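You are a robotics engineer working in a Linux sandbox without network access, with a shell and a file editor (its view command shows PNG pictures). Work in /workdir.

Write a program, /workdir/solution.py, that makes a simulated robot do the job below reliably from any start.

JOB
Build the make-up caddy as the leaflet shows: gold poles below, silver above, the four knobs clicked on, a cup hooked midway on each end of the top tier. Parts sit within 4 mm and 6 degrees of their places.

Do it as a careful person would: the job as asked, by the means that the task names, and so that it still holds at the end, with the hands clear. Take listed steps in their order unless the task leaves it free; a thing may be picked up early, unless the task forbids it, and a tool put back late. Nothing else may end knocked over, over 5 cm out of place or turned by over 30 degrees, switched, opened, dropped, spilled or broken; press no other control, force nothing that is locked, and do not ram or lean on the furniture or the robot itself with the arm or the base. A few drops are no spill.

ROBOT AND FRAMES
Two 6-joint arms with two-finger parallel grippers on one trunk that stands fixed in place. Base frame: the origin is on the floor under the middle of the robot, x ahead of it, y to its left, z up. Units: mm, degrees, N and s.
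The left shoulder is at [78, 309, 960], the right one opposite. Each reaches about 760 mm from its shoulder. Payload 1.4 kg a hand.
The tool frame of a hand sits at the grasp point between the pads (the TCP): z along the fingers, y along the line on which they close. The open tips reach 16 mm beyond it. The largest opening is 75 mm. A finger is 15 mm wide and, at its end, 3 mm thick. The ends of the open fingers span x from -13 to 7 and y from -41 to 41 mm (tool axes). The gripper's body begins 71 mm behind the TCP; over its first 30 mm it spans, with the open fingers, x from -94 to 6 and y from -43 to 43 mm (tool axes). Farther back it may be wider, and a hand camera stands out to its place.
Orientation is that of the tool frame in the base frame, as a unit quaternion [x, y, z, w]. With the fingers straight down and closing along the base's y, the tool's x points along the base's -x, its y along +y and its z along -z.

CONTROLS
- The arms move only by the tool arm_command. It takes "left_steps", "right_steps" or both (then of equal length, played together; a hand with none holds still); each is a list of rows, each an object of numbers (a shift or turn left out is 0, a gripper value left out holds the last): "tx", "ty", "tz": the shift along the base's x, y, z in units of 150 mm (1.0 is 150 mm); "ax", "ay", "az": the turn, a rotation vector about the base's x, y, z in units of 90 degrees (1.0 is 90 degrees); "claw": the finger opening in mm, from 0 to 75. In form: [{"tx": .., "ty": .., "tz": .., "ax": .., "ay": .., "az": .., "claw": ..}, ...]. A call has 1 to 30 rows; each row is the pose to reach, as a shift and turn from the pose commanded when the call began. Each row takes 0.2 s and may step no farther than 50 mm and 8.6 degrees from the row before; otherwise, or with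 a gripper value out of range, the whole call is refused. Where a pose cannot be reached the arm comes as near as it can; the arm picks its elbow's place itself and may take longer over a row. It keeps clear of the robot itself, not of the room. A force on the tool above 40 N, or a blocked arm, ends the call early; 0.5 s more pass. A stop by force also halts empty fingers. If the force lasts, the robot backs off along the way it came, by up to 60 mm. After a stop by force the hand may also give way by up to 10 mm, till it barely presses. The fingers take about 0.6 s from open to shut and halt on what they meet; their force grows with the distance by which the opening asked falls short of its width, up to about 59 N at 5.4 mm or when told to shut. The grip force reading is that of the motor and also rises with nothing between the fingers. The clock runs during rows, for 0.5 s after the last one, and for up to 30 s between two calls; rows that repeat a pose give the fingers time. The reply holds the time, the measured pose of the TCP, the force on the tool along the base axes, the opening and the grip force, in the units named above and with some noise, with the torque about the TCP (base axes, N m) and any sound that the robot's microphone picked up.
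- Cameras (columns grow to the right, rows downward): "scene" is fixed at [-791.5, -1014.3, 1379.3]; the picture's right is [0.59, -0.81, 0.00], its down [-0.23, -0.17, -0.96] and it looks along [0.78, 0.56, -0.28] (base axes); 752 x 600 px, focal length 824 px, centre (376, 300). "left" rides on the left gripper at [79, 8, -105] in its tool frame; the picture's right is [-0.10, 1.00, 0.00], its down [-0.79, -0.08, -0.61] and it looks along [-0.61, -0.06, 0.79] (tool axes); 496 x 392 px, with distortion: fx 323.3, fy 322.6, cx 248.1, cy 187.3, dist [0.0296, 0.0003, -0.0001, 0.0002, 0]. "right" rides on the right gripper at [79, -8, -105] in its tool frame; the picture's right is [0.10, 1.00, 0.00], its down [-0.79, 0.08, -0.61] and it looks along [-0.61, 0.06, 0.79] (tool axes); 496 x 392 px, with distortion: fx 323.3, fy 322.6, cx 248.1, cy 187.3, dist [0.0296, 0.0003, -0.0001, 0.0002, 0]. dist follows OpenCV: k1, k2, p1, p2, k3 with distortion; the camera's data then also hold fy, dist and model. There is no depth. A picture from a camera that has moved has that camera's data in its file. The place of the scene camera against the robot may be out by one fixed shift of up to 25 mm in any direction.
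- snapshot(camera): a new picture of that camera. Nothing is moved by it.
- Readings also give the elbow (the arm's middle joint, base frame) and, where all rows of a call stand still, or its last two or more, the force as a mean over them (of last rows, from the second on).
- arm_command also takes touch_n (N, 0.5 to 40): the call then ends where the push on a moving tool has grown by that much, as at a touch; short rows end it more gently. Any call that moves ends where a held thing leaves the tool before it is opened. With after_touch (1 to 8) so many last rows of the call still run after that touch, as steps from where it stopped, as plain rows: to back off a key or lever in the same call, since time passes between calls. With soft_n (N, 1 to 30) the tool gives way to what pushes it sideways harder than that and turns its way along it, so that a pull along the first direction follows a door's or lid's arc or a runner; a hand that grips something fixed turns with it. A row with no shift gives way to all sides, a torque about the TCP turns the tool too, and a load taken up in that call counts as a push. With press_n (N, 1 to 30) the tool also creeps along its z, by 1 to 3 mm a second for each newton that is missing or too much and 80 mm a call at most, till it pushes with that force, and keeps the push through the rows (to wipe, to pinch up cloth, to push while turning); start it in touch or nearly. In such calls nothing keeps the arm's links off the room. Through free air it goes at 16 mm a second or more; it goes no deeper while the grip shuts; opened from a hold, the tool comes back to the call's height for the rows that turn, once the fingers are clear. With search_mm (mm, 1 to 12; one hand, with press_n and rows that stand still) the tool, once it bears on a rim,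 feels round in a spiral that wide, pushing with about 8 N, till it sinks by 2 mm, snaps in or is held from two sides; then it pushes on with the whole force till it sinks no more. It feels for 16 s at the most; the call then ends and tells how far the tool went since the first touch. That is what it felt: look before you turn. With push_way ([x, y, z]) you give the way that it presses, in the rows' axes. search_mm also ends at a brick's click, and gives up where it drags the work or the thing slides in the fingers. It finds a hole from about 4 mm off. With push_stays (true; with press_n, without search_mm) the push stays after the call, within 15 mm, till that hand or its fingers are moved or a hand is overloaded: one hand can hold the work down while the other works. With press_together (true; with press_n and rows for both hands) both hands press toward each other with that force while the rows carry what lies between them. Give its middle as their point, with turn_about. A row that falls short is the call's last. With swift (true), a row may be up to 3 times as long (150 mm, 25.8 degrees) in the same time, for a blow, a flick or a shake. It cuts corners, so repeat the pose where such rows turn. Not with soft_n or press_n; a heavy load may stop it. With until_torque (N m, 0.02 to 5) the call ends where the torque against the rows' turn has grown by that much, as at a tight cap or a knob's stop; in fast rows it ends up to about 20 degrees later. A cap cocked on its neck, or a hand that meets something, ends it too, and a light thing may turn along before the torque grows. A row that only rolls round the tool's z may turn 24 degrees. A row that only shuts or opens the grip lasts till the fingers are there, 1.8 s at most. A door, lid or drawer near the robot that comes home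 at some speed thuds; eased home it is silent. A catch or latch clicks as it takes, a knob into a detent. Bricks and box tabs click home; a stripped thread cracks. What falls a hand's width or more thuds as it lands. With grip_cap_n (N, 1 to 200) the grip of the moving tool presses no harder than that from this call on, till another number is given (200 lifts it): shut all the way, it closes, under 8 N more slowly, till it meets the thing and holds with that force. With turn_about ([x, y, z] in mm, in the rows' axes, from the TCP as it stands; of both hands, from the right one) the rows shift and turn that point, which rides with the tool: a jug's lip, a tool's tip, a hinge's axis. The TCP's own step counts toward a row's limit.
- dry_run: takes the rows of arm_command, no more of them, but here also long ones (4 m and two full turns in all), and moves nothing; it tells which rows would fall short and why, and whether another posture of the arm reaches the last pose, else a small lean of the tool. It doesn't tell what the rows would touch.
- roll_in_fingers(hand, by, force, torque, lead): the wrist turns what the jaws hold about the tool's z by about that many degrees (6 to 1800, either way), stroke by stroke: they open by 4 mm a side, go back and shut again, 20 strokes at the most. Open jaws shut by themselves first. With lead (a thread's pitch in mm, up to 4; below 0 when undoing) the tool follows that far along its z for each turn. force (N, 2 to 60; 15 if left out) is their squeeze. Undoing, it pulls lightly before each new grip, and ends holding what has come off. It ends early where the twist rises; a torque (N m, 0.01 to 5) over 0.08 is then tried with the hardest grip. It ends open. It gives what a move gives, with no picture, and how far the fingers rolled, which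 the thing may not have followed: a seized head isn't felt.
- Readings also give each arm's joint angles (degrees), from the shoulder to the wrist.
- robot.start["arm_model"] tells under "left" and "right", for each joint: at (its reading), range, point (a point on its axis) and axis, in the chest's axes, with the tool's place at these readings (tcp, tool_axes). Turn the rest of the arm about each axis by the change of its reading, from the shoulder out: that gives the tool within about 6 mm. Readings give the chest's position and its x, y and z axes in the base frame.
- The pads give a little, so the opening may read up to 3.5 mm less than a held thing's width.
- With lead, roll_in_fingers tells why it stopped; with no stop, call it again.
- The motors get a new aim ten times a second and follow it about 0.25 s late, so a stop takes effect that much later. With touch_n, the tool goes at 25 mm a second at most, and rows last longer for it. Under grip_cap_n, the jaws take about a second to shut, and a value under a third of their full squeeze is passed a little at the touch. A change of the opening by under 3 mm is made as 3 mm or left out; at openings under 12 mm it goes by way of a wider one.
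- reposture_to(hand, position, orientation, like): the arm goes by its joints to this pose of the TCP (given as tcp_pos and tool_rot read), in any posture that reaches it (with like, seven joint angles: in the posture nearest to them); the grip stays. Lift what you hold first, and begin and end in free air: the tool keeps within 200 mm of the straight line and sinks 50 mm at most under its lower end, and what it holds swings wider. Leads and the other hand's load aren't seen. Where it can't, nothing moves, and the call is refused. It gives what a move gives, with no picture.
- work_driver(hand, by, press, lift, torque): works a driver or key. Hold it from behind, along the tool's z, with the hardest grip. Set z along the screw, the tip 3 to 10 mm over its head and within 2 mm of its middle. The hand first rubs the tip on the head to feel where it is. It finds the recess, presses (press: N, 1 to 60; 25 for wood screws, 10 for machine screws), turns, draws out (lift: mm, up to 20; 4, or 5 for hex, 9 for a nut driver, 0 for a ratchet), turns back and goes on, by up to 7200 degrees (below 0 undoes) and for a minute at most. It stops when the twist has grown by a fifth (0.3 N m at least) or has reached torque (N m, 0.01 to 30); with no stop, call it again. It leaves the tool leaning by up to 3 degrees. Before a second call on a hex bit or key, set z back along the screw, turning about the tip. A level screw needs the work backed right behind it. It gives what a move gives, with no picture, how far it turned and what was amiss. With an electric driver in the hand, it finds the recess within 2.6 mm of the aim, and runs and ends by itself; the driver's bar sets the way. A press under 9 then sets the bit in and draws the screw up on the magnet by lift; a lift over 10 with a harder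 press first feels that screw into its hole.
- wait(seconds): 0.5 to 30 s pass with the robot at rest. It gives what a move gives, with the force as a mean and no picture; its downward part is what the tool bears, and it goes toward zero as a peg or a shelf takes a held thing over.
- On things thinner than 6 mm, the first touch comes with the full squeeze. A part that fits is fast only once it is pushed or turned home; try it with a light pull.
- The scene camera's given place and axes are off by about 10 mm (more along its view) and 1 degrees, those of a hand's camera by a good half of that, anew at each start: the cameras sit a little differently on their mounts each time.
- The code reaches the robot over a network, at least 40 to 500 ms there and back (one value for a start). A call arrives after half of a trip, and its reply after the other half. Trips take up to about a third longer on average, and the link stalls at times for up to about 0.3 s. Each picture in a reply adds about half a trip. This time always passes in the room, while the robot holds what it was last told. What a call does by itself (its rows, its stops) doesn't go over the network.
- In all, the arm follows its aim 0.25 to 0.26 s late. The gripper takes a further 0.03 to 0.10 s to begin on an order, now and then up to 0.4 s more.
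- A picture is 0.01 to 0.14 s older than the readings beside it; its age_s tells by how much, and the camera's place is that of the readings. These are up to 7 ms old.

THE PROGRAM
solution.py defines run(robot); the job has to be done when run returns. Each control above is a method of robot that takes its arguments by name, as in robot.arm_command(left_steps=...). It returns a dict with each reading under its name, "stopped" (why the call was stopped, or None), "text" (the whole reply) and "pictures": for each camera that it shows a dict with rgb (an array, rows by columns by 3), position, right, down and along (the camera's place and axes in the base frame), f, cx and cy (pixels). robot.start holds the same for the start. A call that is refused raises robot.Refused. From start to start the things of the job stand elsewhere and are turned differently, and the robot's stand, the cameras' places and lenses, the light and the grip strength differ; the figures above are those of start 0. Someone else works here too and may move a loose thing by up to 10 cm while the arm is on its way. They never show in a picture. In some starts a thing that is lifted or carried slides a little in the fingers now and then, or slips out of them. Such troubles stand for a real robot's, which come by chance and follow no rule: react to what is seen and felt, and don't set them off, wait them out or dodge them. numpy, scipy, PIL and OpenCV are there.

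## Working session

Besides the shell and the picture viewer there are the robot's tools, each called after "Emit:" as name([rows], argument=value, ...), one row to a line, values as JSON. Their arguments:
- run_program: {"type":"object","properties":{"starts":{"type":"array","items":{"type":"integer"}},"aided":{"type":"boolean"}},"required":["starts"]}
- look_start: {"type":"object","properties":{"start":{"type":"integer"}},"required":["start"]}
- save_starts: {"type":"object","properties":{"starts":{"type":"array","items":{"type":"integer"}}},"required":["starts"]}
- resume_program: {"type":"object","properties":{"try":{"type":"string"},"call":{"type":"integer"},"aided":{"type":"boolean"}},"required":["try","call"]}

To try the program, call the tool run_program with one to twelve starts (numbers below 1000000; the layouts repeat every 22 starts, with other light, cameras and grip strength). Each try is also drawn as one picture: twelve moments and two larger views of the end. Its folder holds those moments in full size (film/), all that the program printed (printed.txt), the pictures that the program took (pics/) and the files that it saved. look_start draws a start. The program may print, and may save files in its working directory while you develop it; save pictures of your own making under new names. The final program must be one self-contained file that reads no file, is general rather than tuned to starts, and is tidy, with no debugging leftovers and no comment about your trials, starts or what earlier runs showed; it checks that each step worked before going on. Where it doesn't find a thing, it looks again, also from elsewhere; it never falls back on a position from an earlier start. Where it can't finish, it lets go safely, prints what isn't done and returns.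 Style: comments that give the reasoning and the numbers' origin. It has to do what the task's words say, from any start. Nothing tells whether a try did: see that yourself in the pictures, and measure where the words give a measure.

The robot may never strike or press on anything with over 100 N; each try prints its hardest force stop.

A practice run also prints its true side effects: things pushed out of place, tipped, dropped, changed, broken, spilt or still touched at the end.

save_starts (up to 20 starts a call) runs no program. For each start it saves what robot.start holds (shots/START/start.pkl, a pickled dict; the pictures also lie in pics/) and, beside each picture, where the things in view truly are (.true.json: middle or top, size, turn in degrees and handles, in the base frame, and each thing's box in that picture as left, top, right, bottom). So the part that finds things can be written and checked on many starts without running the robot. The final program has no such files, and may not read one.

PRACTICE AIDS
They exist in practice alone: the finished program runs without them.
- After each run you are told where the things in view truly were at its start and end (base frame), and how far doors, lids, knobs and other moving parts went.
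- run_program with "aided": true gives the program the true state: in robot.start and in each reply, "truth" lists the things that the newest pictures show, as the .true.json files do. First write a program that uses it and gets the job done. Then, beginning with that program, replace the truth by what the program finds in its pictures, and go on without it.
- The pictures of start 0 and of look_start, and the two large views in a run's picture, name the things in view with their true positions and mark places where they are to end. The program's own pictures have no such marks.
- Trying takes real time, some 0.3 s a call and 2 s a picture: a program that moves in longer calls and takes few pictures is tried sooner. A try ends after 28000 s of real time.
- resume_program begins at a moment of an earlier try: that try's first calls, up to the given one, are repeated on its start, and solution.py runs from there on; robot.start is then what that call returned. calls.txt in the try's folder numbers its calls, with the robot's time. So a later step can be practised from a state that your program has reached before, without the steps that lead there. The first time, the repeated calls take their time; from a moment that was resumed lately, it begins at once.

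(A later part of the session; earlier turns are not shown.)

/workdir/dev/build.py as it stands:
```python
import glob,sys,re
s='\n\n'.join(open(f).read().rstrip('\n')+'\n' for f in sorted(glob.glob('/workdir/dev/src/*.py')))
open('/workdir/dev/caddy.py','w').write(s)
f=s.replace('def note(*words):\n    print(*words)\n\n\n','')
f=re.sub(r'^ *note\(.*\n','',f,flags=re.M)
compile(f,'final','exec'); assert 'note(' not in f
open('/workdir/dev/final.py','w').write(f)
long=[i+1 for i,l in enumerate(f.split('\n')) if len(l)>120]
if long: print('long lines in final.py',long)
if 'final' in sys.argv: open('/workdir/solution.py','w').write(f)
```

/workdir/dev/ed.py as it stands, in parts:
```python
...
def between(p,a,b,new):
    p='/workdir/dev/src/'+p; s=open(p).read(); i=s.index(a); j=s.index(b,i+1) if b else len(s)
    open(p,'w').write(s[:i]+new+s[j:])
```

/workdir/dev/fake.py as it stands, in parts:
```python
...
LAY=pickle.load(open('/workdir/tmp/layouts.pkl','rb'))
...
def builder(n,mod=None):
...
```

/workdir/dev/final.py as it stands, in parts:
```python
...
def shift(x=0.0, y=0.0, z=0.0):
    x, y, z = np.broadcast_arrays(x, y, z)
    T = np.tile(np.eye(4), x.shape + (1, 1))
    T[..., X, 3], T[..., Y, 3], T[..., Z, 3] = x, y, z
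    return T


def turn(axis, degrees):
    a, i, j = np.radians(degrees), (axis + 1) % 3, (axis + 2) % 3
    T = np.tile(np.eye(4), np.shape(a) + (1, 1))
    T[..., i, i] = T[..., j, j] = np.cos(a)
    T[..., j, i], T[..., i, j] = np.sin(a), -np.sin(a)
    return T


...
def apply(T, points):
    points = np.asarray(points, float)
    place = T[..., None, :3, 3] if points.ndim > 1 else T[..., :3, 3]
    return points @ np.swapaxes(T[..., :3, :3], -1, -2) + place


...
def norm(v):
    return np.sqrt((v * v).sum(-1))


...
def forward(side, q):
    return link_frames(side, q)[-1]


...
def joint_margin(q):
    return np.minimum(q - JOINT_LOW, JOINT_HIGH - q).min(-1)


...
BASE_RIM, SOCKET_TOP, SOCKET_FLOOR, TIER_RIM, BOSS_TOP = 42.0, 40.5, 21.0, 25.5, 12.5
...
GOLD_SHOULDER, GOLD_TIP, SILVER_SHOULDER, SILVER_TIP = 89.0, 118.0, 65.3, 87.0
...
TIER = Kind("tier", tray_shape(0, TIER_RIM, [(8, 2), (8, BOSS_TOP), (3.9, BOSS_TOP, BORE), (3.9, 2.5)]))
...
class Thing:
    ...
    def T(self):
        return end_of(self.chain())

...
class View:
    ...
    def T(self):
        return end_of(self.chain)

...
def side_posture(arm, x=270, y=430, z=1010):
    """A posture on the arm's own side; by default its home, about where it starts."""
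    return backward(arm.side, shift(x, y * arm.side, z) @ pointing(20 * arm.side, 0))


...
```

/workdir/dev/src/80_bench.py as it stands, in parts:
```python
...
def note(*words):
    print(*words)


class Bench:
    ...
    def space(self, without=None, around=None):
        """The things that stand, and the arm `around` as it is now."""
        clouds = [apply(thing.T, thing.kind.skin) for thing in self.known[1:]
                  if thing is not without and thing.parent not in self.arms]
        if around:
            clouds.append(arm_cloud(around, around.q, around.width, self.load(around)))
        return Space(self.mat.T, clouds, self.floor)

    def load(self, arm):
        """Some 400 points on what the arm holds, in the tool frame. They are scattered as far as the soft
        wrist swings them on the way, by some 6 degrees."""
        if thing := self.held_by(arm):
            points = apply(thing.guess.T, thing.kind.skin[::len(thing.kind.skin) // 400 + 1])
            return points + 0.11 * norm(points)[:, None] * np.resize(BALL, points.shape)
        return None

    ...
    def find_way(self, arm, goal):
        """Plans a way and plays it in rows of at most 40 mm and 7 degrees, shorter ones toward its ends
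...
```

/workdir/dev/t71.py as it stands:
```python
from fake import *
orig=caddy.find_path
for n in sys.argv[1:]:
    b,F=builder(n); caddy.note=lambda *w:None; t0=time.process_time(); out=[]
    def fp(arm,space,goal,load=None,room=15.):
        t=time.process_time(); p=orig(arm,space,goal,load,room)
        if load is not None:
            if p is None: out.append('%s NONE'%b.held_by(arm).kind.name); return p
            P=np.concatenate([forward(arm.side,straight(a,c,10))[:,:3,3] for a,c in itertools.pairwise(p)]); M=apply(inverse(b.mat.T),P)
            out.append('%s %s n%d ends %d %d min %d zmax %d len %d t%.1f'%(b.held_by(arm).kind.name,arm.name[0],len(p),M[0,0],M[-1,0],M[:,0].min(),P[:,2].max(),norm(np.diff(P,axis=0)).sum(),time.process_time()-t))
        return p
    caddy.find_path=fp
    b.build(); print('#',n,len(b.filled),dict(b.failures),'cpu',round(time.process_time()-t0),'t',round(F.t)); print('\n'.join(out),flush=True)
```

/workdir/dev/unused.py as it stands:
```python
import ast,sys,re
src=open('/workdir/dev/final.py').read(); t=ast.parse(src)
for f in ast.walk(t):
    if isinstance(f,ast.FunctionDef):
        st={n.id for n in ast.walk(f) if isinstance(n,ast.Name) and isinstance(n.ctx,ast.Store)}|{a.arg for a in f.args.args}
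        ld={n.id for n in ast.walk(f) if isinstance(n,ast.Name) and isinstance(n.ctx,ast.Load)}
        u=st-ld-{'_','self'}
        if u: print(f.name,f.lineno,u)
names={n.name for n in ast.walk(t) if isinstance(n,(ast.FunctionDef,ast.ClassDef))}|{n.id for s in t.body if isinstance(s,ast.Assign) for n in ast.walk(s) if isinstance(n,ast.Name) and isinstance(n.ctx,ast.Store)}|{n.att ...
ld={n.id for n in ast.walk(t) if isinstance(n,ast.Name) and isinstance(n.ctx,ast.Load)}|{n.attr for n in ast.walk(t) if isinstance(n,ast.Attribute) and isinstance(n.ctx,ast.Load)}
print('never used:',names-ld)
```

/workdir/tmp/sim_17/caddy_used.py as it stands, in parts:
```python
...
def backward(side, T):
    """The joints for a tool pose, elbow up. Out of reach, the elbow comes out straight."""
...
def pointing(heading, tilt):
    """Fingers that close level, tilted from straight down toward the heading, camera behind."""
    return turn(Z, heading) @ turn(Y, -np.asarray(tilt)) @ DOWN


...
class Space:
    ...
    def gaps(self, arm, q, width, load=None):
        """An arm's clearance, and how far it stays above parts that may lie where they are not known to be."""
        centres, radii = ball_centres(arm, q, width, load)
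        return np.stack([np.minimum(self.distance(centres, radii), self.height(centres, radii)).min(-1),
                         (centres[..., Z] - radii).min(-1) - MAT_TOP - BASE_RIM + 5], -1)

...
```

View /workdir/tmp/m.png

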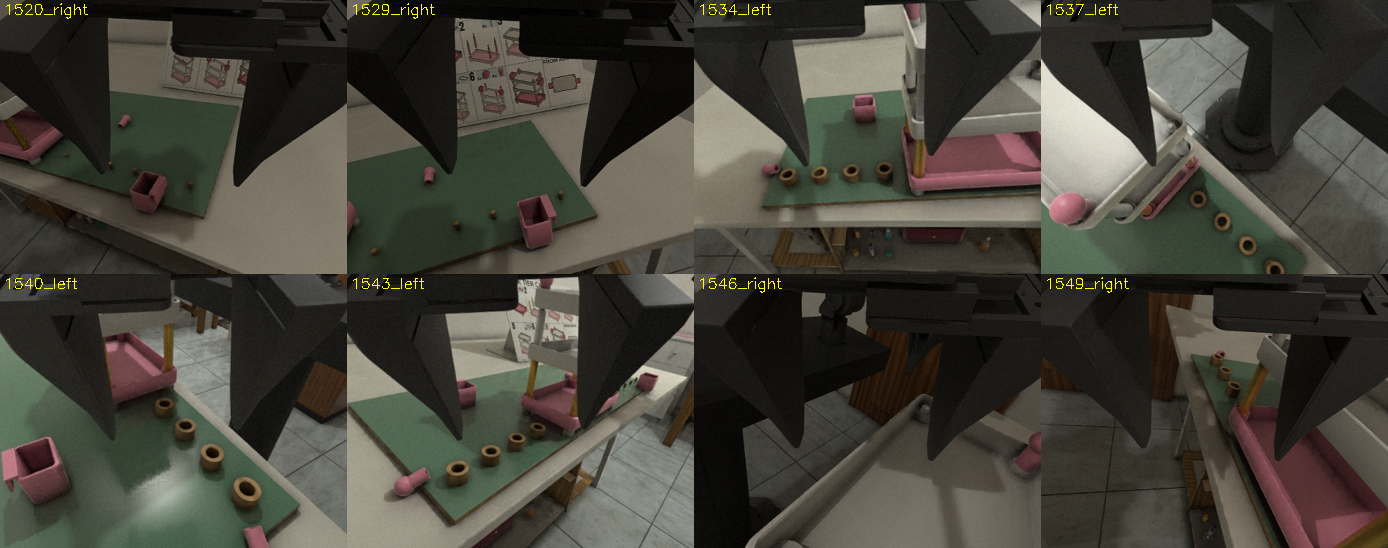

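```bash
cd /workdir/dev; cat > t72.py <<'E'
from fake import *
b,F=builder('3')
for a in b.arms:
    for x in (420,460,500,540):
        print(a.name,x,[(z,round(float(joint_margin(side_posture(a,x,380,z))),1),round(float(norm(forward(a.side,side_posture(a,x,380,z))[:3,3]-[x,380*a.side,z])),1)) for z in (900,950,1010)])
def gap(T,k=TIER):
    axis=apply(T,np.outer(np.arange(8,SILVER_SHOULDER-6,4),(0,0,1))); t=time.process_time(); g=norm(axis[:,None]-k.skin).min(); return round(g,1),round(time.process_time()-t,3)
print('on boss',gap(shift(88,48,BOSS_TOP)),'under upper',gap(shift(88,48,-SILVER_SHOULDER)),'lying at wall',gap(shift(-30,51,9)@turn(Y,90)),'in wall',gap(shift(-30,59,12)@turn(Y,90)),gap(shift(-30,55,12)@turn(Y,90)))
print([ (round(LAY[i][0]['centre'][0])) for i in range(3)], [round(builder(str(i))[0].mat.T[0,3]) for i in range(22)])
E
python3 t72.py; diff ../tmp/final_v1.py final.py; cat ../tmp/s17.txt
```

```text
left 420 [(900, 21.2, 0.0), (950, 10.2, 0.0), (1010, -5.3, 0.0)]
left 460 [(900, 14.8, 0.0), (950, 2.8, 0.0), (1010, -22.2, 3.8)]
left 500 [(900, 3.6, 0.0), (950, -14.3, 7.7), (1010, -19.9, 36.7)]
left 540 [(900, -12.0, 24.6), (950, -12.5, 43.3), (1010, -17.9, 70.5)]
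right 420 [(900, 21.2, 0.0), (950, 10.2, 0.0), (1010, -5.3, 0.0)]
right 460 [(900, 14.8, 0.0), (950, 2.8, 0.0), (1010, -22.2, 3.8)]
right 500 [(900, 3.6, 0.0), (950, -14.3, 7.7), (1010, -19.9, 36.7)]
right 540 [(900, -12.0, 24.6), (950, -12.5, 43.3), (1010, -17.9, 70.5)]
on boss (8.9, 0.007) under upper (9.3, 0.006) lying at wall (7.0, 0.007) in wall (1.2, 0.007) (3.2, 0.007)
896a897,900
>         if kind is SILVER and other.kind in (BASE, TIER):       # a tray's wall has two long edges, too
>             axis = apply(inverse(other.T) @ thing.T, np.outer(np.arange(8, SILVER_SHOULDER - 6, 4), (0, 0, 1)))
>             if norm(axis[:, None] - other.kind.skin).min() < POLE_RADIUS - 2.5:
>                 return 0, thing.T
1113,1115c1117,1120
<     roadmap whose legs are checked only when the shortest way uses them."""
<     ends = np.array([arm.q, goal])
<     at_ends = space.gaps(arm, ends, arm.width, load)
---
>     roadmap whose legs are checked only when the shortest way uses them. Where it can, a load keeps
>     over the mat, since what drops in front of that falls off the table."""
>     def past_edge(q):
>         return apply(inverse(space.mat), forward(arm.side, q)[..., :3, 3])[..., X] + MAT_X
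1117c1122
<     def free(q):
---
>     def free(q, least):
1120c1125
<         return (space.gaps(arm, q, arm.width, load) >= np.minimum(needed, room)).all(-1)
---
>         return (space.gaps(arm, q, arm.width, load) >= np.minimum(needed, room)).all(-1) & (past_edge(q) > least)
1122c1127,1130
<     if free(straight(*ends, 12)).all():
---
>     ends = np.array([arm.q, goal])
>     at_ends = space.gaps(arm, ends, arm.width, load)
>     inside = -np.inf if load is None else min(past_edge(ends).min() - 10, 30)
>     if free(straight(*ends, 12), inside).all():
1124c1132
<     for count in (150, 600):
---
>     for count, least in ((150 if load is None else 450, inside), (600, -np.inf)):
1132c1140
<         nodes = np.r_[ends, nodes[free(nodes)]]
---
>         nodes = np.r_[ends, nodes[free(nodes, least)]]
1143c1151
<                 if not free(straight(*nodes[list(leg)], 12)).all():
---
>                 if not free(straight(*nodes[list(leg)], 12), least).all():
1402a1411,1415
> def side_posture(arm, x=270, y=430, z=1010):
>     """A posture on the arm's own side; by default its home, about where it starts."""
>     return backward(arm.side, shift(x, y * arm.side, z) @ pointing(20 * arm.side, 0))
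> 
> 
1410,1411d1422
<         self.homes = {arm: backward(arm.side, shift(270, 430 * arm.side, 1010) @ pointing(20 * arm.side, 0))
<                       for arm in self.arms}
1502c1513,1517
<         return self.find_way(arm, self.homes[arm])
---
>         """Home lies beyond the table's edge, so a load waits over the mat's end instead, as low as there is room."""
>         load = self.load(arm)
>         waits = [] if load is None else [side_posture(arm, self.mat.T[X, 3] - 40, 380, z) for z in (900, 950, 1010)]
>         waits = [q for q in waits if self.space().gaps(arm, q, arm.width, load).min() > 20]
>         return any(self.find_way(arm, q) for q in (*waits[:1], side_posture(arm)))
1875,1878c1890,1894
<     def caddy_cloud(self):
<         """Points on the finished caddy."""
<         site = self.base.T if self.filled else self.site
<         return np.concatenate([apply(site @ pose_in_caddy(place), place.kind.skin) for place in PLACES.values()])[::2]
---
>     def future_clouds(self, goal=None):
>         """Points on the parts that the caddy is still to get, but for the one that goes to the goal."""
>         site, places = self.base.T if self.filled else self.site, PLACES.values()
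>         poses = [(site @ pose_in_caddy(place), place.kind) for place in places if place.name not in self.filled]
>         return [apply(T, kind.skin[::2]) for T, kind in poses if goal is None or norm((T - goal)[:3, 3]) > 10]
1979a1996
>         early = miss(thing, move.goal)[Z] > 8       # a part that hangs as believed bears within 5 mm of its goal
1981a1999,2001
>         if early:
>             self.suspect = thing.middle
>             raise Trouble(f"the {thing.kind.name} has not come down as planned")
2163c2183
<         later = space if thing is self.base else space.plus(self.caddy_cloud())
---
>         later = space if thing is self.base else space.plus(*self.future_clouds(goal))
2225c2245
<         caddy = self.caddy_cloud()
---
>         caddy = self.future_clouds()
2227c2247
<             ways = ways_to_hold(self.arms, thing, self.space(without=thing).plus(caddy))
---
>             ways = ways_to_hold(self.arms, thing, self.space(without=thing).plus(*caddy))
2378c2398
<             self.attempt("leaving", lambda: self.travel(arm, self.homes[arm]))
---
>             self.attempt("leaving", lambda: self.travel(arm, side_posture(arm)))
Traceback (most recent call last):
  File "/workdir/dev/t72.py", line 9, in <module>
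    print([ (round(LAY[i][0]['centre'][0])) for i in range(3)], [round(builder(str(i))[0].mat.T[0,3]) for i in range(22)])
                                                                       ~~~~~~~^^^^^^^^
  File "/workdir/dev/fake.py", line 33, in builder
    F=Fake(); b=Builder(F); L=LAY[int(n)%100]; b.floor=745; rng=np.random.default_rng(int(n))
                              ~~~^^^^^^^^^^^^
KeyError: 20
```

```bash
cd /workdir/dev; cat > e92.py <<'E'
from ed import *
between('80_bench.py','def side_posture(','def note(','''def side_posture(arm, x=270, y=430, z=1010, tilt=0):
    """A posture on the arm's own side; by default its home, about where it starts."""
    return backward(arm.side, shift(x, y * arm.side, z) @ pointing(20 * arm.side, tilt))


''')
between('80_bench.py','''        load = self.load(arm)
        waits''','''        return any(self.find_way(arm, q) for q in (*waits''','''        load, x = self.load(arm), self.mat.T[X, 3] - 50
        waits = [] if load is None else [side_posture(arm, x, 380, z, 30) for z in (900, 950, 1010)]
        waits = [q for q in waits if joint_margin(q) > 8 and self.space().gaps(arm, q, arm.width, load).min() > 20]
''')
E
python3 e92.py; python3 build.py; cat > t72.py <<'E'
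from fake import *
b,F=builder('3')
for a in b.arms:
    for x in (420,460,500,540):
        print(a.name,x,[(z,round(float(joint_margin(side_posture(a,x,380,z,30))),1),round(float(norm(forward(a.side,side_posture(a,x,380,z,30))[:3,3]-[x,380*a.side,z])),1)) for z in (900,950,1010)])
print([round(builder(str(i))[0].mat.T[0,3]) for i in range(20)])
E
python3 t72.py; timeout 200 python3 t71.py 3 5 > ../tmp/t71b.txt 2>&1; cat ../tmp/t71b.txt; cat ../tmp/s17.txt
```

```text
left 420 [(900, 57.0, 0.0), (950, 51.3, 0.0), (1010, 37.7, 0.0)]
left 460 [(900, 61.0, 0.0), (950, 49.9, 0.0), (1010, 36.3, 0.0)]
left 500 [(900, 57.9, 0.0), (950, 47.2, 0.0), (1010, 33.4, 0.0)]
left 540 [(900, 53.5, 0.0), (950, 42.9, 0.0), (1010, 28.3, 0.0)]
right 420 [(900, 57.0, 0.0), (950, 51.3, 0.0), (1010, 37.7, 0.0)]
right 460 [(900, 61.0, 0.0), (950, 49.9, 0.0), (1010, 36.3, 0.0)]
right 500 [(900, 57.9, 0.0), (950, 47.2, 0.0), (1010, 33.4, 0.0)]
right 540 [(900, 53.5, 0.0), (950, 42.9, 0.0), (1010, 28.3, 0.0)]
[536, 453, 405, 505, 545, 534, 451, 403, 594, 396, 476, 579, 501, 560, 450, 516, 454, 593, 396, 498]
# 3 17 {} cpu 62 t 759
knob l n3 ends -132 -6 min -132 zmax 856 len 452 t0.4
base l n3 ends -58 -140 min -140 zmax 860 len 108 t0.3
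gold pole r n2 ends -116 -71 min -116 zmax 907 len 681 t0.0
gold pole r n2 ends -71 -34 min -71 zmax 917 len 305 t0.0
gold pole l n3 ends -117 -34 min -117 zmax 917 len 347 t0.2
gold pole l n3 ends -116 -129 min -129 zmax 933 len 303 t0.4
gold pole r n3 ends -116 -71 min -116 zmax 965 len 798 t1.1
gold pole r n3 ends -71 -128 min -128 zmax 919 len 327 t0.3
tier r n3 ends 116 -76 min -76 zmax 948 len 372 t0.3
silver pole r n2 ends -117 -33 min -117 zmax 985 len 261 t0.0
silver pole NONE
silver pole l n3 ends -118 -33 min -118 zmax 985 len 399 t0.6
silver pole l n3 ends -117 -33 min -117 zmax 1049 len 841 t2.4
silver pole l n2 ends -33 -128 min -128 zmax 985 len 320 t0.0
silver pole r n3 ends -116 -130 min -130 zmax 986 len 153 t0.3
tier l n3 ends 159 -20 min -20 zmax 1059 len 476 t0.6
knob r n3 ends -9 -36 min -36 zmax 1040 len 309 t0.4
knob l n3 ends -6 -31 min -31 zmax 1026 len 364 t0.2
knob l n3 ends -46 -127 min -127 zmax 1045 len 389 t0.4
knob l n3 ends -69 -134 min -134 zmax 1089 len 802 t1.7
cup l n3 ends 136 -4 min -4 zmax 869 len 182 t0.3
cup l n3 ends 8 -76 min -76 zmax 1012 len 213 t0.5
cup r n3 ends -41 -77 min -77 zmax 1012 len 213 t0.5
# 5 17 {} cpu 63 t 770
knob l n3 ends -85 7 min -85 zmax 843 len 119 t0.2
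knob r n3 ends -31 -54 min -54 zmax 846 len 121 t0.2
knob l n3 ends 158 6 min 6 zmax 852 len 172 t0.3
base l n3 ends 128 -97 min -97 zmax 875 len 252 t0.5
gold pole r n2 ends -116 -41 min -116 zmax 903 len 636 t0.0
gold pole r n2 ends -41 -53 min -53 zmax 917 len 280 t0.0
gold pole l n3 ends -117 -54 min -117 zmax 918 len 313 t0.2
gold pole l n3 ends -116 -149 min -149 zmax 918 len 268 t0.3
gold pole r n3 ends -116 -41 min -116 zmax 993 len 749 t0.6
gold pole r n3 ends -41 -148 min -148 zmax 938 len 311 t0.3
tier r n4 ends 123 -96 min -96 zmax 1041 len 548 t1.7
silver pole r n2 ends -118 -53 min -118 zmax 985 len 183 t0.0
silver pole NONE
silver pole l n3 ends -117 -53 min -117 zmax 1000 len 430 t0.4
silver pole r n4 ends -117 -149 min -149 zmax 1004 len 449 t2.1
silver pole r n2 ends -118 -150 min -150 zmax 985 len 262 t0.0
tier l n3 ends 160 -95 min -95 zmax 1006 len 451 t0.4
knob r n3 ends -54 -56 min -56 zmax 1026 len 334 t0.7
knob l n3 ends -5 -51 min -51 zmax 1029 len 393 t0.3
knob l n3 ends 8 -147 min -147 zmax 1030 len 316 t0.6
knob l n3 ends -63 -152 min -152 zmax 1073 len 655 t1.4
cup l n2 ends -30 -97 min -97 zmax 1013 len 247 t0.0
cup r n3 ends -61 -99 min -99 zmax 1000 len 284 t0.2
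```

```bash
cd /workdir/dev
python3 - <<'E'
from fake import *
b,F=builder('3')
print([(x,z,round(float(joint_margin(side_posture(b.arms[0],x,380,z,30))),1),side_posture(b.arms[0],x,380,z,30).round()) for x in (345,) for z in (900,950,1010)])
E
timeout 420 python3 sim.py 9 drop@carry-gold2 > ../tmp/s9.txt 2>&1; cat ../tmp/s9.txt ../tmp/s17.txt; grep -a TROUBLE ../tmp/sim_17/log.txt ../tmp/sim_9/log.txt
```

```text
[(345, 900, 41.2, array([ 15.,  -9., 134.,  25.,   3.,   4.])), (345, 950, 50.3, array([ 15., -12., 124.,  38.,   3.,   4.])), (345, 1010, 36.6, array([ 15., -12., 111.,  51.,   3.,   4.]))]
FAULT drop@carry-gold2
filled 17 {'gold pole 1': 1} t 1337
placed 16 held []
FAULT drop@carry-gold2
FAULT swivel@carry-knob2
filled 17 {'gold pole 1': 1, 'gold pole 4': 2, 'knob 1': 2} t 1792
placed 16 held []
../tmp/sim_17/log.txt:141 194 TROUBLE gold pole 1 the gold pole slipped out of the right hand
../tmp/sim_17/log.txt:356 485 TROUBLE gold pole 4 the grip missed the gold pole
../tmp/sim_17/log.txt:393 540 TROUBLE gold pole 4 the grip missed the gold pole
../tmp/sim_17/log.txt:898 1204 TROUBLE knob 1 the knob does not go home
../tmp/sim_17/log.txt:938 1249 TROUBLE knob 1 the knob has shifted in the fingers
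../tmp/sim_9/log.txt:115 153 TROUBLE gold pole 1 the gold pole slipped out of the right hand
```

```bash
cd /workdir/dev; python3 build.py final; python3 unused.py; cp ../solution.py ../tmp/final_v2.py; rm -rf ../tmp/src_final_v2; cp -r src ../tmp/src_final_v2; cd ..; python3 -c "
import solution; print(solution.run)"; grep -c "note(" solution.py; grep -n "open(\|import " solution.py; wc -l solution.py; pgrep -fa "sim.py|t71" ; free -m; df -h /workdir | tail -1
```

```text
never used: {'run'}
<function run at 0x7f2f140dee80>
0
14:import collections
15:import contextlib
16:import copy
17:import functools
18:import itertools
19:import math
21:import cv2
22:import numpy as np
23:from scipy.sparse.csgraph import dijkstra
24:from scipy.spatial import cKDTree
25:from scipy.spatial.transform import Rotation
2406 solution.py
               total        used        free      shared  buff/cache   available
Mem:            3984         452        3034          13         793        3532
Swap:              0           0           0
/dev/vda        252G   32G   50G  40% /
```

Emit:
run_program(starts=[1000,1001,1004,1005,1007,1012,1013,1014,1015,1017], aided=false)

```text
start 1000: the program ran to its end; ended at 1253 s after 902 calls; force stops 0; side effects: none; picture: runs/021_start1000/film.png
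truly, at the start (base frame, mm): pink caddy base middle [478.0, -123.0, 775.0], turned -111.0 degrees; white caddy tier middle [603.0, 118.0, 767.0], turned -21.0 degrees; white caddy tier middle [551.0, -379.0, 767.0], turned -92.0 degrees; long gold pole middle [374.0, 237.0, 813.0], turned -92.0 degrees; short silver pole middle [349.0, -452.0, 797.0], turned -92.0 degrees; long gold pole middle [372.0, 186.0, 813.0], turned -92.0 degrees; short silver pole middle [351.0, -400.0, 797.0], turned -92.0 degrees; long gold pole middle [370.0, 134.0, 813.0], turned -92.0 degrees; short silver pole middle [352.0, -348.0, 797.0], turned -92.0 degrees; long gold pole middle [368.0, 82.0, 813.0], turned -92.0 degrees; short silver pole middle [354.0, -296.0, 797.0], turned -92.0 degrees; pink hanging cup middle [311.0, 136.0, 773.0], turned 169.0 degrees; pink hanging cup middle [406.0, -375.0, 776.0], turned -14.0 degrees; pink ball knob middle [336.0, -94.0, 764.0], turned 138.0 degrees; pink ball knob middle [442.0, 99.0, 764.0], turned -113.0 degrees; pink ball knob middle [452.0, -284.0, 764.0], turned 119.0 degrees
truly, at the end (base frame, mm): pink caddy base middle [433.0, -59.0, 775.0], turned -92.0 degrees; white caddy tier middle [433.0, -59.0, 955.0], turned -92.0 degrees; white caddy tier middle [434.0, -59.0, 877.0], turned -92.0 degrees; long gold pole middle [485.0, 27.0, 833.0], turned -34.0 degrees; short silver pole middle [478.0, -148.0, 919.0], turned -122.0 degrees; long gold pole middle [389.0, 31.0, 833.0], turned -17.0 degrees; short silver pole middle [389.0, 31.0, 919.0], turned -92.0 degrees; long gold pole middle [382.0, -145.0, 833.0], turned -75.0 degrees; short silver pole middle [383.0, -145.0, 919.0], turned -136.0 degrees; long gold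 pole middle [478.0, -148.0, 833.0], turned -106.0 degrees; pink hanging cup middle [437.0, 54.0, 948.0], turned 178.0 degrees; pink hanging cup middle [429.0, -172.0, 948.0], turned -2.0 degrees; pink ball knob middle [383.0, -145.0, 973.0], turned -104.0 degrees; pink ball knob middle [485.0, 27.0, 973.0], turned 171.0 degrees; pink ball knob middle [478.0, -148.0, 973.0], turned -105.0 degrees; pink ball knob middle [389.0, 31.0, 973.0], turned 167.0 degrees
knob 4: the knob slipped out of the right hand
The caddy is built.

start 1001: the program ran to its end; ended at 1966 s after 1183 calls; force stops 0; side effects: none; picture: runs/021_start1001/film.png
truly, at the start (base frame, mm): pink caddy base middle [598.0, -116.0, 775.0], turned -113.0 degrees; white caddy tier middle [695.0, 195.0, 767.0], turned 9.0 degrees; white caddy tier middle [658.0, -387.0, 767.0], turned -91.0 degrees; long gold pole middle [472.0, 228.0, 813.0], turned -91.0 degrees; short silver pole middle [456.0, -462.0, 797.0], turned -91.0 degrees; long gold pole middle [471.0, 176.0, 813.0], turned -91.0 degrees; short silver pole middle [457.0, -410.0, 797.0], turned -91.0 degrees; long gold pole middle [469.0, 124.0, 813.0], turned -91.0 degrees; short silver pole middle [458.0, -358.0, 797.0], turned -91.0 degrees; long gold pole middle [468.0, 72.0, 813.0], turned -91.0 degrees; short silver pole middle [459.0, -306.0, 797.0], turned -91.0 degrees; pink hanging cup middle [538.0, 156.0, 776.0], turned 142.0 degrees; pink hanging cup middle [510.0, -409.0, 776.0], turned -36.0 degrees; pink ball knob middle [521.0, 69.0, 764.0], turned 122.0 degrees; pink ball knob middle [441.0, -215.0, 764.0], turned -145.0 degrees; pink ball knob middle [555.0, -259.0, 764.0], turned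 -106.0 degrees
truly, at the end (base frame, mm): pink caddy base middle [483.0, -62.0, 775.0], turned -92.0 degrees; white caddy tier middle [483.0, -62.0, 955.0], turned -91.0 degrees; white caddy tier middle [483.0, -62.0, 877.0], turned -92.0 degrees; long gold pole middle [533.0, 25.0, 833.0], turned -63.0 degrees; short silver pole middle [529.0, -151.0, 919.0], turned -121.0 degrees; long gold pole middle [437.0, 27.0, 833.0], turned -48.0 degrees; short silver pole middle [533.0, 25.0, 919.0], turned -77.0 degrees; long gold pole middle [433.0, -149.0, 833.0], turned -77.0 degrees; short silver pole middle [438.0, 27.0, 919.0], turned -91.0 degrees; long gold pole middle [529.0, -151.0, 833.0], turned -121.0 degrees; short silver pole middle [433.0, -149.0, 919.0], turned -120.0 degrees; pink hanging cup middle [485.0, 51.0, 948.0], turned 179.0 degrees; pink hanging cup middle [481.0, -175.0, 948.0], turned -1.0 degrees; pink ball knob middle [533.0, 25.0, 973.0], turned 154.0 degrees; pink ball knob middle [529.0, -151.0, 973.0], turned -150.0 degrees; pink ball knob middle [438.0, 27.0, 973.0], turned -47.0 degrees
base: the hand does not get down to the knob
upper tier: the tier slipped out of the left hand
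knob 3: the knob has shifted in the fingers
knob 3: the knob has shifted in the fingers
The caddy is built.

start 1004: the program ran to its end; ended at 1634 s after 1022 calls; force stops 1, the hardest at 40 N; side effects: none; picture: runs/021_start1004/film.png
truly, at the start (base frame, mm): pink caddy base middle [547.0, -136.0, 775.0], turned 79.0 degrees; white caddy tier middle [580.0, 179.0, 767.0], turned 64.0 degrees; white caddy tier middle [548.0, -364.0, 767.0], turned -87.0 degrees; long gold pole middle [319.0, 236.0, 813.0], turned -87.0 degrees; short silver pole middle [352.0, -453.0, 797.0], turned -87.0 degrees; long gold pole middle [321.0, 184.0, 813.0], turned -87.0 degrees; short silver pole middle [349.0, -401.0, 797.0], turned -87.0 degrees; long gold pole middle [324.0, 132.0, 813.0], turned -87.0 degrees; short silver pole middle [347.0, -349.0, 797.0], turned -87.0 degrees; long gold pole middle [326.0, 80.0, 813.0], turned -87.0 degrees; short silver pole middle [344.0, -297.0, 797.0], turned -87.0 degrees; pink hanging cup middle [338.0, -1.0, 776.0], turned 159.0 degrees; pink hanging cup middle [423.0, -334.0, 776.0], turned -95.0 degrees; pink ball knob middle [395.0, 85.0, 764.0], turned 136.0 degrees; pink ball knob middle [394.0, 23.0, 764.0], turned -87.0 degrees; pink ball knob middle [423.0, -237.0, 764.0], turned 130.0 degrees
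truly, at the end (base frame, mm): pink caddy base middle [423.0, -45.0, 775.0], turned 92.0 degrees; white caddy tier middle [423.0, -44.0, 955.0], turned 92.0 degrees; white caddy tier middle [424.0, -44.0, 877.0], turned -88.0 degrees; long gold pole middle [468.0, 45.0, 833.0], turned -58.0 degrees; short silver pole middle [475.0, -130.0, 920.0], turned -102.0 degrees; long gold pole middle [372.0, 41.0, 833.0], turned -74.0 degrees; short silver pole middle [372.0, 41.0, 919.0], turned -87.0 degrees; long gold pole middle [379.0, -135.0, 833.0], turned -72.0 degrees; short silver pole middle [379.0, -135.0, 919.0], turned -117.0 degrees; long gold pole middle [475.0, -131.0, 833.0], turned -162.0 degrees; short silver pole middle [468.0, 45.0, 919.0], turned -89.0 degrees; pink hanging cup middle [421.0, 69.0, 948.0], turned -178.0 degrees; pink hanging cup middle [427.0, -157.0, 948.0], turned 2.0 degrees; pink ball knob middle [474.0, -130.0, 973.0], turned 160.0 degrees; pink ball knob middle [468.0, 45.0, 973.0], turned 152.0 degrees; pink ball knob middle [379.0, -135.0, 973.0], turned -85.0 degrees
base: the knob is not where it was
base: the right arm was stopped: stopped in row 1 (right hand): the force on the tool passed its limit at 40 N (the readings are from after the stop); the commanded pose is now the measured one
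The caddy is built.

start 1005: the program ran to its end; ended at 1438 s after 1140 calls; force stops 1, the hardest at 43 N; side effects: none; picture: runs/021_start1005/film.png
truly, at the start (base frame, mm): pink caddy base middle [598.0, -71.0, 775.0], turned -143.0 degrees; white caddy tier middle [600.0, 170.0, 767.0], turned -90.0 degrees; white caddy tier middle [603.0, -360.0, 767.0], turned -90.0 degrees; long gold pole middle [400.0, 249.0, 813.0], turned -90.0 degrees; short silver pole middle [403.0, -440.0, 797.0], turned -90.0 degrees; long gold pole middle [400.0, 197.0, 813.0], turned -90.0 degrees; short silver pole middle [403.0, -388.0, 797.0], turned -90.0 degrees; long gold pole middle [400.0, 145.0, 813.0], turned -90.0 degrees; short silver pole middle [403.0, -336.0, 797.0], turned -90.0 degrees; long gold pole middle [401.0, 93.0, 813.0], turned -90.0 degrees; short silver pole middle [402.0, -284.0, 797.0], turned -90.0 degrees; pink hanging cup middle [456.0, 145.0, 776.0], turned -161.0 degrees; pink hanging cup middle [483.0, -356.0, 776.0], turned 0.0 degrees; pink ball knob middle [381.0, -85.0, 764.0], turned -22.0 degrees; pink ball knob middle [343.0, -16.0, 757.0], turned -115.0 degrees; pink ball knob middle [543.0, -232.0, 764.0], turned 98.0 degrees
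truly, at the end (base frame, mm): pink caddy base middle [433.0, -41.0, 775.0], turned -89.0 degrees; white caddy tier middle [433.0, -42.0, 955.0], turned -89.0 degrees; white caddy tier middle [434.0, -42.0, 877.0], turned -89.0 degrees; long gold pole middle [384.0, 46.0, 833.0], turned -90.0 degrees; short silver pole middle [384.0, 45.0, 919.0], turned -89.0 degrees; long gold pole middle [387.0, -130.0, 833.0], turned -44.0 degrees; short silver pole middle [386.0, -130.0, 919.0], turned -118.0 degrees; long gold pole middle [483.0, -128.0, 833.0], turned -119.0 degrees; pink hanging cup middle [432.0, 72.0, 948.0], turned -179.0 degrees; pink hanging cup middle [435.0, -155.0, 948.0], turned 1.0 degrees; pink ball knob middle [483.0, -128.0, 973.0], turned 163.0 degrees; pink ball knob middle [384.0, 45.0, 973.0], turned -81.0 degrees; pink ball knob middle [480.0, 47.0, 973.0], turned -173.0 degrees; pink ball knob middle [387.0, -130.0, 973.0], turned 180.0 degrees
base: the hand does not get down to the knob
base: the left arm was stopped: stopped in row 2 (left hand): the force on the tool passed its limit at 43 N (the readings are from after the stop); the commanded pose is now the measured one
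knob 4: the knob has shifted in the fingers
The caddy is built.

start 1007: the program ran to its end; ended at 1671 s after 1249 calls; force stops 0; side effects: none; picture: runs/021_start1007/film.png
truly, at the start (base frame, mm): pink caddy base middle [620.0, -15.0, 775.0], turned -54.0 degrees; white caddy tier middle [752.0, 228.0, 767.0], turned 47.0 degrees; white caddy tier middle [666.0, -274.0, 767.0], turned 79.0 degrees; long gold pole middle [490.0, 300.0, 813.0], turned -92.0 degrees; short silver pole middle [467.0, -390.0, 797.0], turned -92.0 degrees; long gold pole middle [488.0, 248.0, 813.0], turned -92.0 degrees; short silver pole middle [468.0, -338.0, 797.0], turned -92.0 degrees; long gold pole middle [487.0, 196.0, 813.0], turned -92.0 degrees; short silver pole middle [470.0, -286.0, 797.0], turned -92.0 degrees; long gold pole middle [485.0, 144.0, 813.0], turned -92.0 degrees; short silver pole middle [472.0, -234.0, 797.0], turned -92.0 degrees; pink hanging cup middle [550.0, 251.0, 776.0], turned 84.0 degrees; pink hanging cup middle [545.0, -356.0, 776.0], turned 176.0 degrees; pink ball knob middle [589.0, 129.0, 764.0], turned 165.0 degrees; pink ball knob middle [419.0, 168.0, 755.0], turned -106.0 degrees; pink ball knob middle [549.0, -253.0, 764.0], turned -50.0 degrees
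truly, at the end (base frame, mm): pink caddy base middle [493.0, -9.0, 775.0], turned -92.0 degrees; white caddy tier middle [494.0, -9.0, 955.0], turned 88.0 degrees; white caddy tier middle [493.0, -9.0, 877.0], turned 88.0 degrees; short silver pole middle [539.0, -98.0, 919.0], turned -106.0 degrees; long gold pole middle [448.0, 80.0, 833.0], turned -79.0 degrees; short silver pole middle [448.0, 80.0, 919.0], turned -106.0 degrees; long gold pole middle [443.0, -96.0, 833.0], turned -59.0 degrees; short silver pole middle [443.0, -96.0, 919.0], turned -121.0 degrees; pink hanging cup middle [497.0, 104.0, 948.0], turned 178.0 degrees; pink hanging cup middle [491.0, -122.0, 948.0], turned -2.0 degrees; pink ball knob middle [443.0, -95.0, 973.0], turned -39.0 degrees; pink ball knob middle [448.0, 80.0, 973.0], turned 172.0 degrees; pink ball knob middle [544.0, 77.0, 973.0], turned -127.0 degrees; pink ball knob middle [539.0, -98.0, 973.0], turned -83.0 degrees
gold pole 1: the knob slipped out of the left hand
knob 4: no grasp brings the knob to its place
The caddy is built.

start 1012: the program ran to its end; ended at 2033 s after 1181 calls; force stops 0; side effects: none; picture: runs/021_start1012/film.png
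truly, at the start (base frame, mm): pink caddy base middle [559.0, -17.0, 775.0], turned 168.0 degrees; white caddy tier middle [675.0, 277.0, 767.0], turned 86.0 degrees; white caddy tier middle [636.0, -297.0, 767.0], turned 81.0 degrees; long gold pole middle [430.0, 310.0, 813.0], turned -91.0 degrees; short silver pole middle [412.0, -380.0, 797.0], turned -91.0 degrees; long gold pole middle [429.0, 258.0, 813.0], turned -91.0 degrees; short silver pole middle [414.0, -328.0, 797.0], turned -91.0 degrees; long gold pole middle [427.0, 206.0, 813.0], turned -91.0 degrees; short silver pole middle [415.0, -276.0, 797.0], turned -91.0 degrees; long gold pole middle [426.0, 154.0, 813.0], turned -91.0 degrees; short silver pole middle [416.0, -224.0, 797.0], turned -91.0 degrees; pink hanging cup middle [526.0, 196.0, 776.0], turned -162.0 degrees; pink hanging cup middle [512.0, -258.0, 776.0], turned -131.0 degrees; pink ball knob middle [476.0, 131.0, 764.0], turned 63.0 degrees; pink ball knob middle [538.0, 128.0, 764.0], turned 119.0 degrees; pink ball knob middle [526.0, -200.0, 764.0], turned -10.0 degrees
truly, at the end (base frame, mm): pink caddy base middle [439.0, -7.0, 775.0], turned 89.0 degrees; white caddy tier middle [439.0, -7.0, 955.0], turned 89.0 degrees; white caddy tier middle [439.0, -7.0, 877.0], turned 89.0 degrees; long gold pole middle [489.0, 80.0, 833.0], turned -48.0 degrees; long gold pole middle [393.0, 82.0, 833.0], turned -106.0 degrees; short silver pole middle [393.0, 82.0, 919.0], turned -106.0 degrees; long gold pole middle [389.0, -94.0, 833.0], turned -59.0 degrees; short silver pole middle [388.0, -94.0, 919.0], turned -176.0 degrees; short silver pole middle [489.0, 80.0, 919.0], turned -89.0 degrees; pink hanging cup middle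 [442.0, 106.0, 948.0], turned 179.0 degrees; pink hanging cup middle [435.0, -120.0, 948.0], turned -1.0 degrees; pink ball knob middle [489.0, 80.0, 973.0], turned 165.0 degrees; pink ball knob middle [388.0, -94.0, 973.0], turned 160.0 degrees; pink ball knob middle [393.0, 82.0, 973.0], turned 169.0 degrees; pink ball knob middle [485.0, -96.0, 973.0], turned -86.0 degrees
silver pole 3: the silver pole slipped out of the left hand
knob 2: the hand does not get down to the knob
cup 2: the cup has shifted in the fingers
The caddy is built.

start 1013: the program ran to its end; ended at 1307 s after 1036 calls; force stops 0; side effects: none; picture: runs/021_start1013/film.png
truly, at the start (base frame, mm): pink caddy base middle [498.0, -82.0, 775.0], turned -92.0 degrees; white caddy tier middle [587.0, 155.0, 767.0], turned 92.0 degrees; white caddy tier middle [529.0, -348.0, 767.0], turned -92.0 degrees; long gold pole middle [349.0, 268.0, 813.0], turned -92.0 degrees; short silver pole middle [327.0, -421.0, 797.0], turned -92.0 degrees; long gold pole middle [348.0, 216.0, 813.0], turned -92.0 degrees; short silver pole middle [328.0, -369.0, 797.0], turned -92.0 degrees; long gold pole middle [346.0, 164.0, 813.0], turned -92.0 degrees; short silver pole middle [330.0, -317.0, 797.0], turned -92.0 degrees; long gold pole middle [344.0, 112.0, 813.0], turned -92.0 degrees; short silver pole middle [332.0, -265.0, 797.0], turned -92.0 degrees; pink hanging cup middle [417.0, 64.0, 776.0], turned 140.0 degrees; pink hanging cup middle [415.0, -330.0, 776.0], turned 18.0 degrees; pink ball knob middle [685.0, -12.0, 755.0], turned 51.0 degrees; pink ball knob middle [456.0, 230.0, 764.0], turned 154.0 degrees; pink ball knob middle [620.0, -171.0, 758.0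], turned 7.0 degrees
truly, at the end (base frame, mm): pink caddy base middle [426.0, -19.0, 775.0], turned -92.0 degrees; white caddy tier middle [426.0, -19.0, 877.0], turned 87.0 degrees; white caddy tier middle [426.0, -19.0, 955.0], turned -92.0 degrees; long gold pole middle [477.0, 68.0, 833.0], turned -48.0 degrees; short silver pole middle [470.0, -108.0, 919.0], turned -107.0 degrees; long gold pole middle [381.0, 71.0, 833.0], turned -93.0 degrees; short silver pole middle [374.0, -104.0, 919.0], turned -122.0 degrees; long gold pole middle [374.0, -104.0, 833.0], turned -61.0 degrees; short silver pole middle [382.0, 71.0, 919.0], turned -108.0 degrees; long gold pole middle [470.0, -108.0, 833.0], turned -91.0 degrees; short silver pole middle [478.0, 68.0, 919.0], turned -79.0 degrees; pink hanging cup middle [432.0, 94.0, 948.0], turned 178.0 degrees; pink hanging cup middle [423.0, -132.0, 948.0], turned -2.0 degrees; pink ball knob middle [470.0, -108.0, 973.0], turned 160.0 degrees; pink ball knob middle [478.0, 68.0, 973.0], turned 108.0 degrees; pink ball knob middle [374.0, -104.0, 973.0], turned 163.0 degrees
The caddy is built.

start 1014: the program ran to its end; ended at 1330 s after 1012 calls; force stops 0; side effects: none; picture: runs/021_start1014/film.png
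truly, at the start (base frame, mm): pink caddy base middle [507.0, 22.0, 771.0], turned -179.0 degrees; white caddy tier middle [500.0, 259.0, 767.0], turned -91.0 degrees; white caddy tier middle [532.0, -325.0, 767.0], turned 89.0 degrees; long gold pole middle [302.0, 343.0, 813.0], turned -91.0 degrees; short silver pole middle [289.0, -347.0, 797.0], turned -91.0 degrees; long gold pole middle [301.0, 291.0, 813.0], turned -91.0 degrees; short silver pole middle [290.0, -295.0, 797.0], turned -91.0 degrees; long gold pole middle [300.0, 239.0, 813.0], turned -91.0 degrees; short silver pole middle [291.0, -243.0, 797.0], turned -91.0 degrees; long gold pole middle [299.0, 187.0, 813.0], turned -91.0 degrees; short silver pole middle [292.0, -191.0, 797.0], turned -91.0 degrees; pink hanging cup middle [214.0, 240.0, 764.0], turned 71.0 degrees; pink hanging cup middle [355.0, -349.0, 776.0], turned 75.0 degrees; pink ball knob middle [364.0, 441.0, 755.0], turned -87.0 degrees; pink ball knob middle [382.0, 161.0, 764.0], turned 132.0 degrees; pink ball knob middle [607.0, -159.0, 755.0], turned 113.0 degrees
truly, at the end (base frame, mm): pink caddy base middle [420.0, 0.0, 775.0], turned -91.0 degrees; white caddy tier middle [420.0, 0.0, 877.0], turned -91.0 degrees; white caddy tier middle [419.0, 1.0, 955.0], turned 89.0 degrees; long gold pole middle [470.0, 87.0, 833.0], turned -63.0 degrees; short silver pole middle [466.0, -89.0, 920.0], turned -120.0 degrees; long gold pole middle [370.0, -86.0, 833.0], turned -75.0 degrees; long gold pole middle [466.0, -89.0, 833.0], turned -105.0 degrees; pink hanging cup middle [214.0, 240.0, 764.0], turned 71.0 degrees; pink hanging cup middle [355.0, -349.0, 776.0], turned 75.0 degrees; pink ball knob middle [470.0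, 87.0, 973.0], turned 166.0 degrees; pink ball knob middle [466.0, -89.0, 973.0], turned -87.0 degrees; green work board middle [410.0, -4.0, 758.0], turned -91.0 degrees
knob 3: the hand does not get down to the knob
cup 1: the left arm was held back from the robot itself
cup 1: the left arm was held back from the robot itself
cup 1: the left arm was held back from the robot itself
cup 1: the left arm was held back from the robot itself
cup 1: the left arm was held back from the robot itself
cup 1: the left arm was held back from the robot itself
cup 1: the left arm was held back from the robot itself
cup 1: the left arm was held back from the robot itself
cup 2: the left arm was held back from the robot itself
cup 2: the left arm was held back from the robot itself
cup 2: the left arm was held back from the robot itself
cup 2: the left arm was held back from the robot itself
cup 2: the left arm was held back from the robot itself
cup 2: the left arm was held back from the robot itself
cup 2: the left arm was held back from the robot itself
cup 2: the left arm was held back from the robot itself
inspection: the left arm was held back from the robot itself
leaving: the left arm was held back from the robot itself
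leaving: the left arm was held back from the robot itself
Not done: cup 1, cup 2

start 1015: the program ran to its end; ended at 1636 s after 1159 calls; force stops 0; side effects: none; picture: runs/021_start1015/film.png
truly, at the start (base frame, mm): pink caddy base middle [505.0, 47.0, 775.0], turned 104.0 degrees; white caddy tier middle [662.0, 255.0, 766.0], turned -167.0 degrees; white caddy tier middle [620.0, -190.0, 767.0], turned -81.0 degrees; long gold pole middle [373.0, 395.0, 813.0], turned -87.0 degrees; short silver pole middle [407.0, -294.0, 797.0], turned -87.0 degrees; long gold pole middle [375.0, 343.0, 813.0], turned -87.0 degrees; short silver pole middle [405.0, -242.0, 797.0], turned -87.0 degrees; long gold pole middle [378.0, 292.0, 813.0], turned -87.0 degrees; short silver pole middle [402.0, -190.0, 797.0], turned -87.0 degrees; long gold pole middle [380.0, 240.0, 813.0], turned -87.0 degrees; short silver pole middle [399.0, -138.0, 797.0], turned -87.0 degrees; pink hanging cup middle [632.0, 132.0, 776.0], turned 61.0 degrees; pink hanging cup middle [458.0, -168.0, 776.0], turned 116.0 degrees; pink ball knob middle [409.0, 448.0, 754.0], turned 108.0 degrees; pink ball knob middle [452.0, 307.0, 764.0], turned -32.0 degrees; pink ball knob middle [382.0, -20.0, 764.0], turned -148.0 degrees
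truly, at the end (base frame, mm): pink caddy base middle [429.0, 1.0, 775.0], turned 94.0 degrees; white caddy tier middle [429.0, 1.0, 955.0], turned 94.0 degrees; white caddy tier middle [429.0, 1.0, 877.0], turned -86.0 degrees; short silver pole middle [483.0, -83.0, 919.0], turned -117.0 degrees; long gold pole middle [376.0, 86.0, 833.0], turned -118.0 degrees; short silver pole middle [375.0, 86.0, 919.0], turned -101.0 degrees; long gold pole middle [387.0, -90.0, 833.0], turned -82.0 degrees; long gold pole middle [483.0, -83.0, 833.0], turned -142.0 degrees; short silver pole middle [387.0, -90.0, 920.0], turned -161.0 degrees; pink hanging cup middle [422.0, 114.0, 948.0], turned -176.0 degrees; pink hanging cup middle [437.0, -112.0, 948.0], turned 4.0 degrees; pink ball knob middle [375.0, 86.0, 973.0], turned 31.0 degrees; pink ball knob middle [471.0, 93.0, 973.0], turned 89.0 degrees; pink ball knob middle [483.0, -83.0, 973.0], turned 159.0 degrees; pink ball knob middle [387.0, -90.0, 973.0], turned 14.0 degrees
base: the knob slipped out of the left hand
knob 2: the knob has shifted in the fingers
knob 2: the hand does not get down to the knob
The caddy is built.

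start 1017: the program ran to its end; ended at 1438 s after 1049 calls; force stops 0; side effects: none; picture: runs/021_start1017/film.png
truly, at the start (base frame, mm): pink caddy base middle [635.0, 3.0, 775.0], turned 75.0 degrees; white caddy tier middle [649.0, 247.0, 767.0], turned -120.0 degrees; white caddy tier middle [616.0, -338.0, 767.0], turned 107.0 degrees; long gold pole middle [426.0, 365.0, 813.0], turned -91.0 degrees; short silver pole middle [411.0, -324.0, 797.0], turned -91.0 degrees; long gold pole middle [425.0, 313.0, 813.0], turned -91.0 degrees; short silver pole middle [412.0, -272.0, 797.0], turned -91.0 degrees; long gold pole middle [424.0, 261.0, 813.0], turned -91.0 degrees; short silver pole middle [413.0, -220.0, 797.0], turned -91.0 degrees; long gold pole middle [423.0, 209.0, 813.0], turned -91.0 degrees; short silver pole middle [415.0, -168.0, 797.0], turned -91.0 degrees; pink hanging cup middle [511.0, 263.0, 776.0], turned -169.0 degrees; pink hanging cup middle [458.0, -354.0, 776.0], turned 101.0 degrees; pink ball knob middle [468.0, 141.0, 764.0], turned 121.0 degrees; pink ball knob middle [457.0, 330.0, 764.0], turned 1.0 degrees; pink ball knob middle [494.0, -118.0, 764.0], turned 75.0 degrees
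truly, at the end (base frame, mm): pink caddy base middle [433.0, 3.0, 775.0], turned 89.0 degrees; white caddy tier middle [433.0, 3.0, 955.0], turned -91.0 degrees; white caddy tier middle [433.0, 3.0, 877.0], turned 89.0 degrees; long gold pole middle [482.0, 90.0, 833.0], turned -92.0 degrees; short silver pole middle [383.0, -84.0, 919.0], turned -75.0 degrees; long gold pole middle [386.0, 92.0, 833.0], turned -106.0 degrees; short silver pole middle [386.0, 91.0, 919.0], turned -109.0 degrees; long gold pole middle [383.0, -84.0, 833.0], turned -74.0 degrees; short silver pole middle [483.0, 90.0, 919.0], turned -46.0 degrees; long gold pole middle [479.0, -86.0, 833.0], turned -103.0 degrees; short silver pole middle [479.0, -86.0, 919.0], turned -59.0 degrees; pink hanging cup middle [436.0, 116.0, 948.0], turned 179.0 degrees; pink hanging cup middle [431.0, -110.0, 948.0], turned -1.0 degrees; pink ball knob middle [483.0, 90.0, 973.0], turned 172.0 degrees; pink ball knob middle [383.0, -84.0, 973.0], turned -171.0 degrees; pink ball knob middle [479.0, -86.0, 973.0], turned -166.0 degrees
The caddy is built.
```

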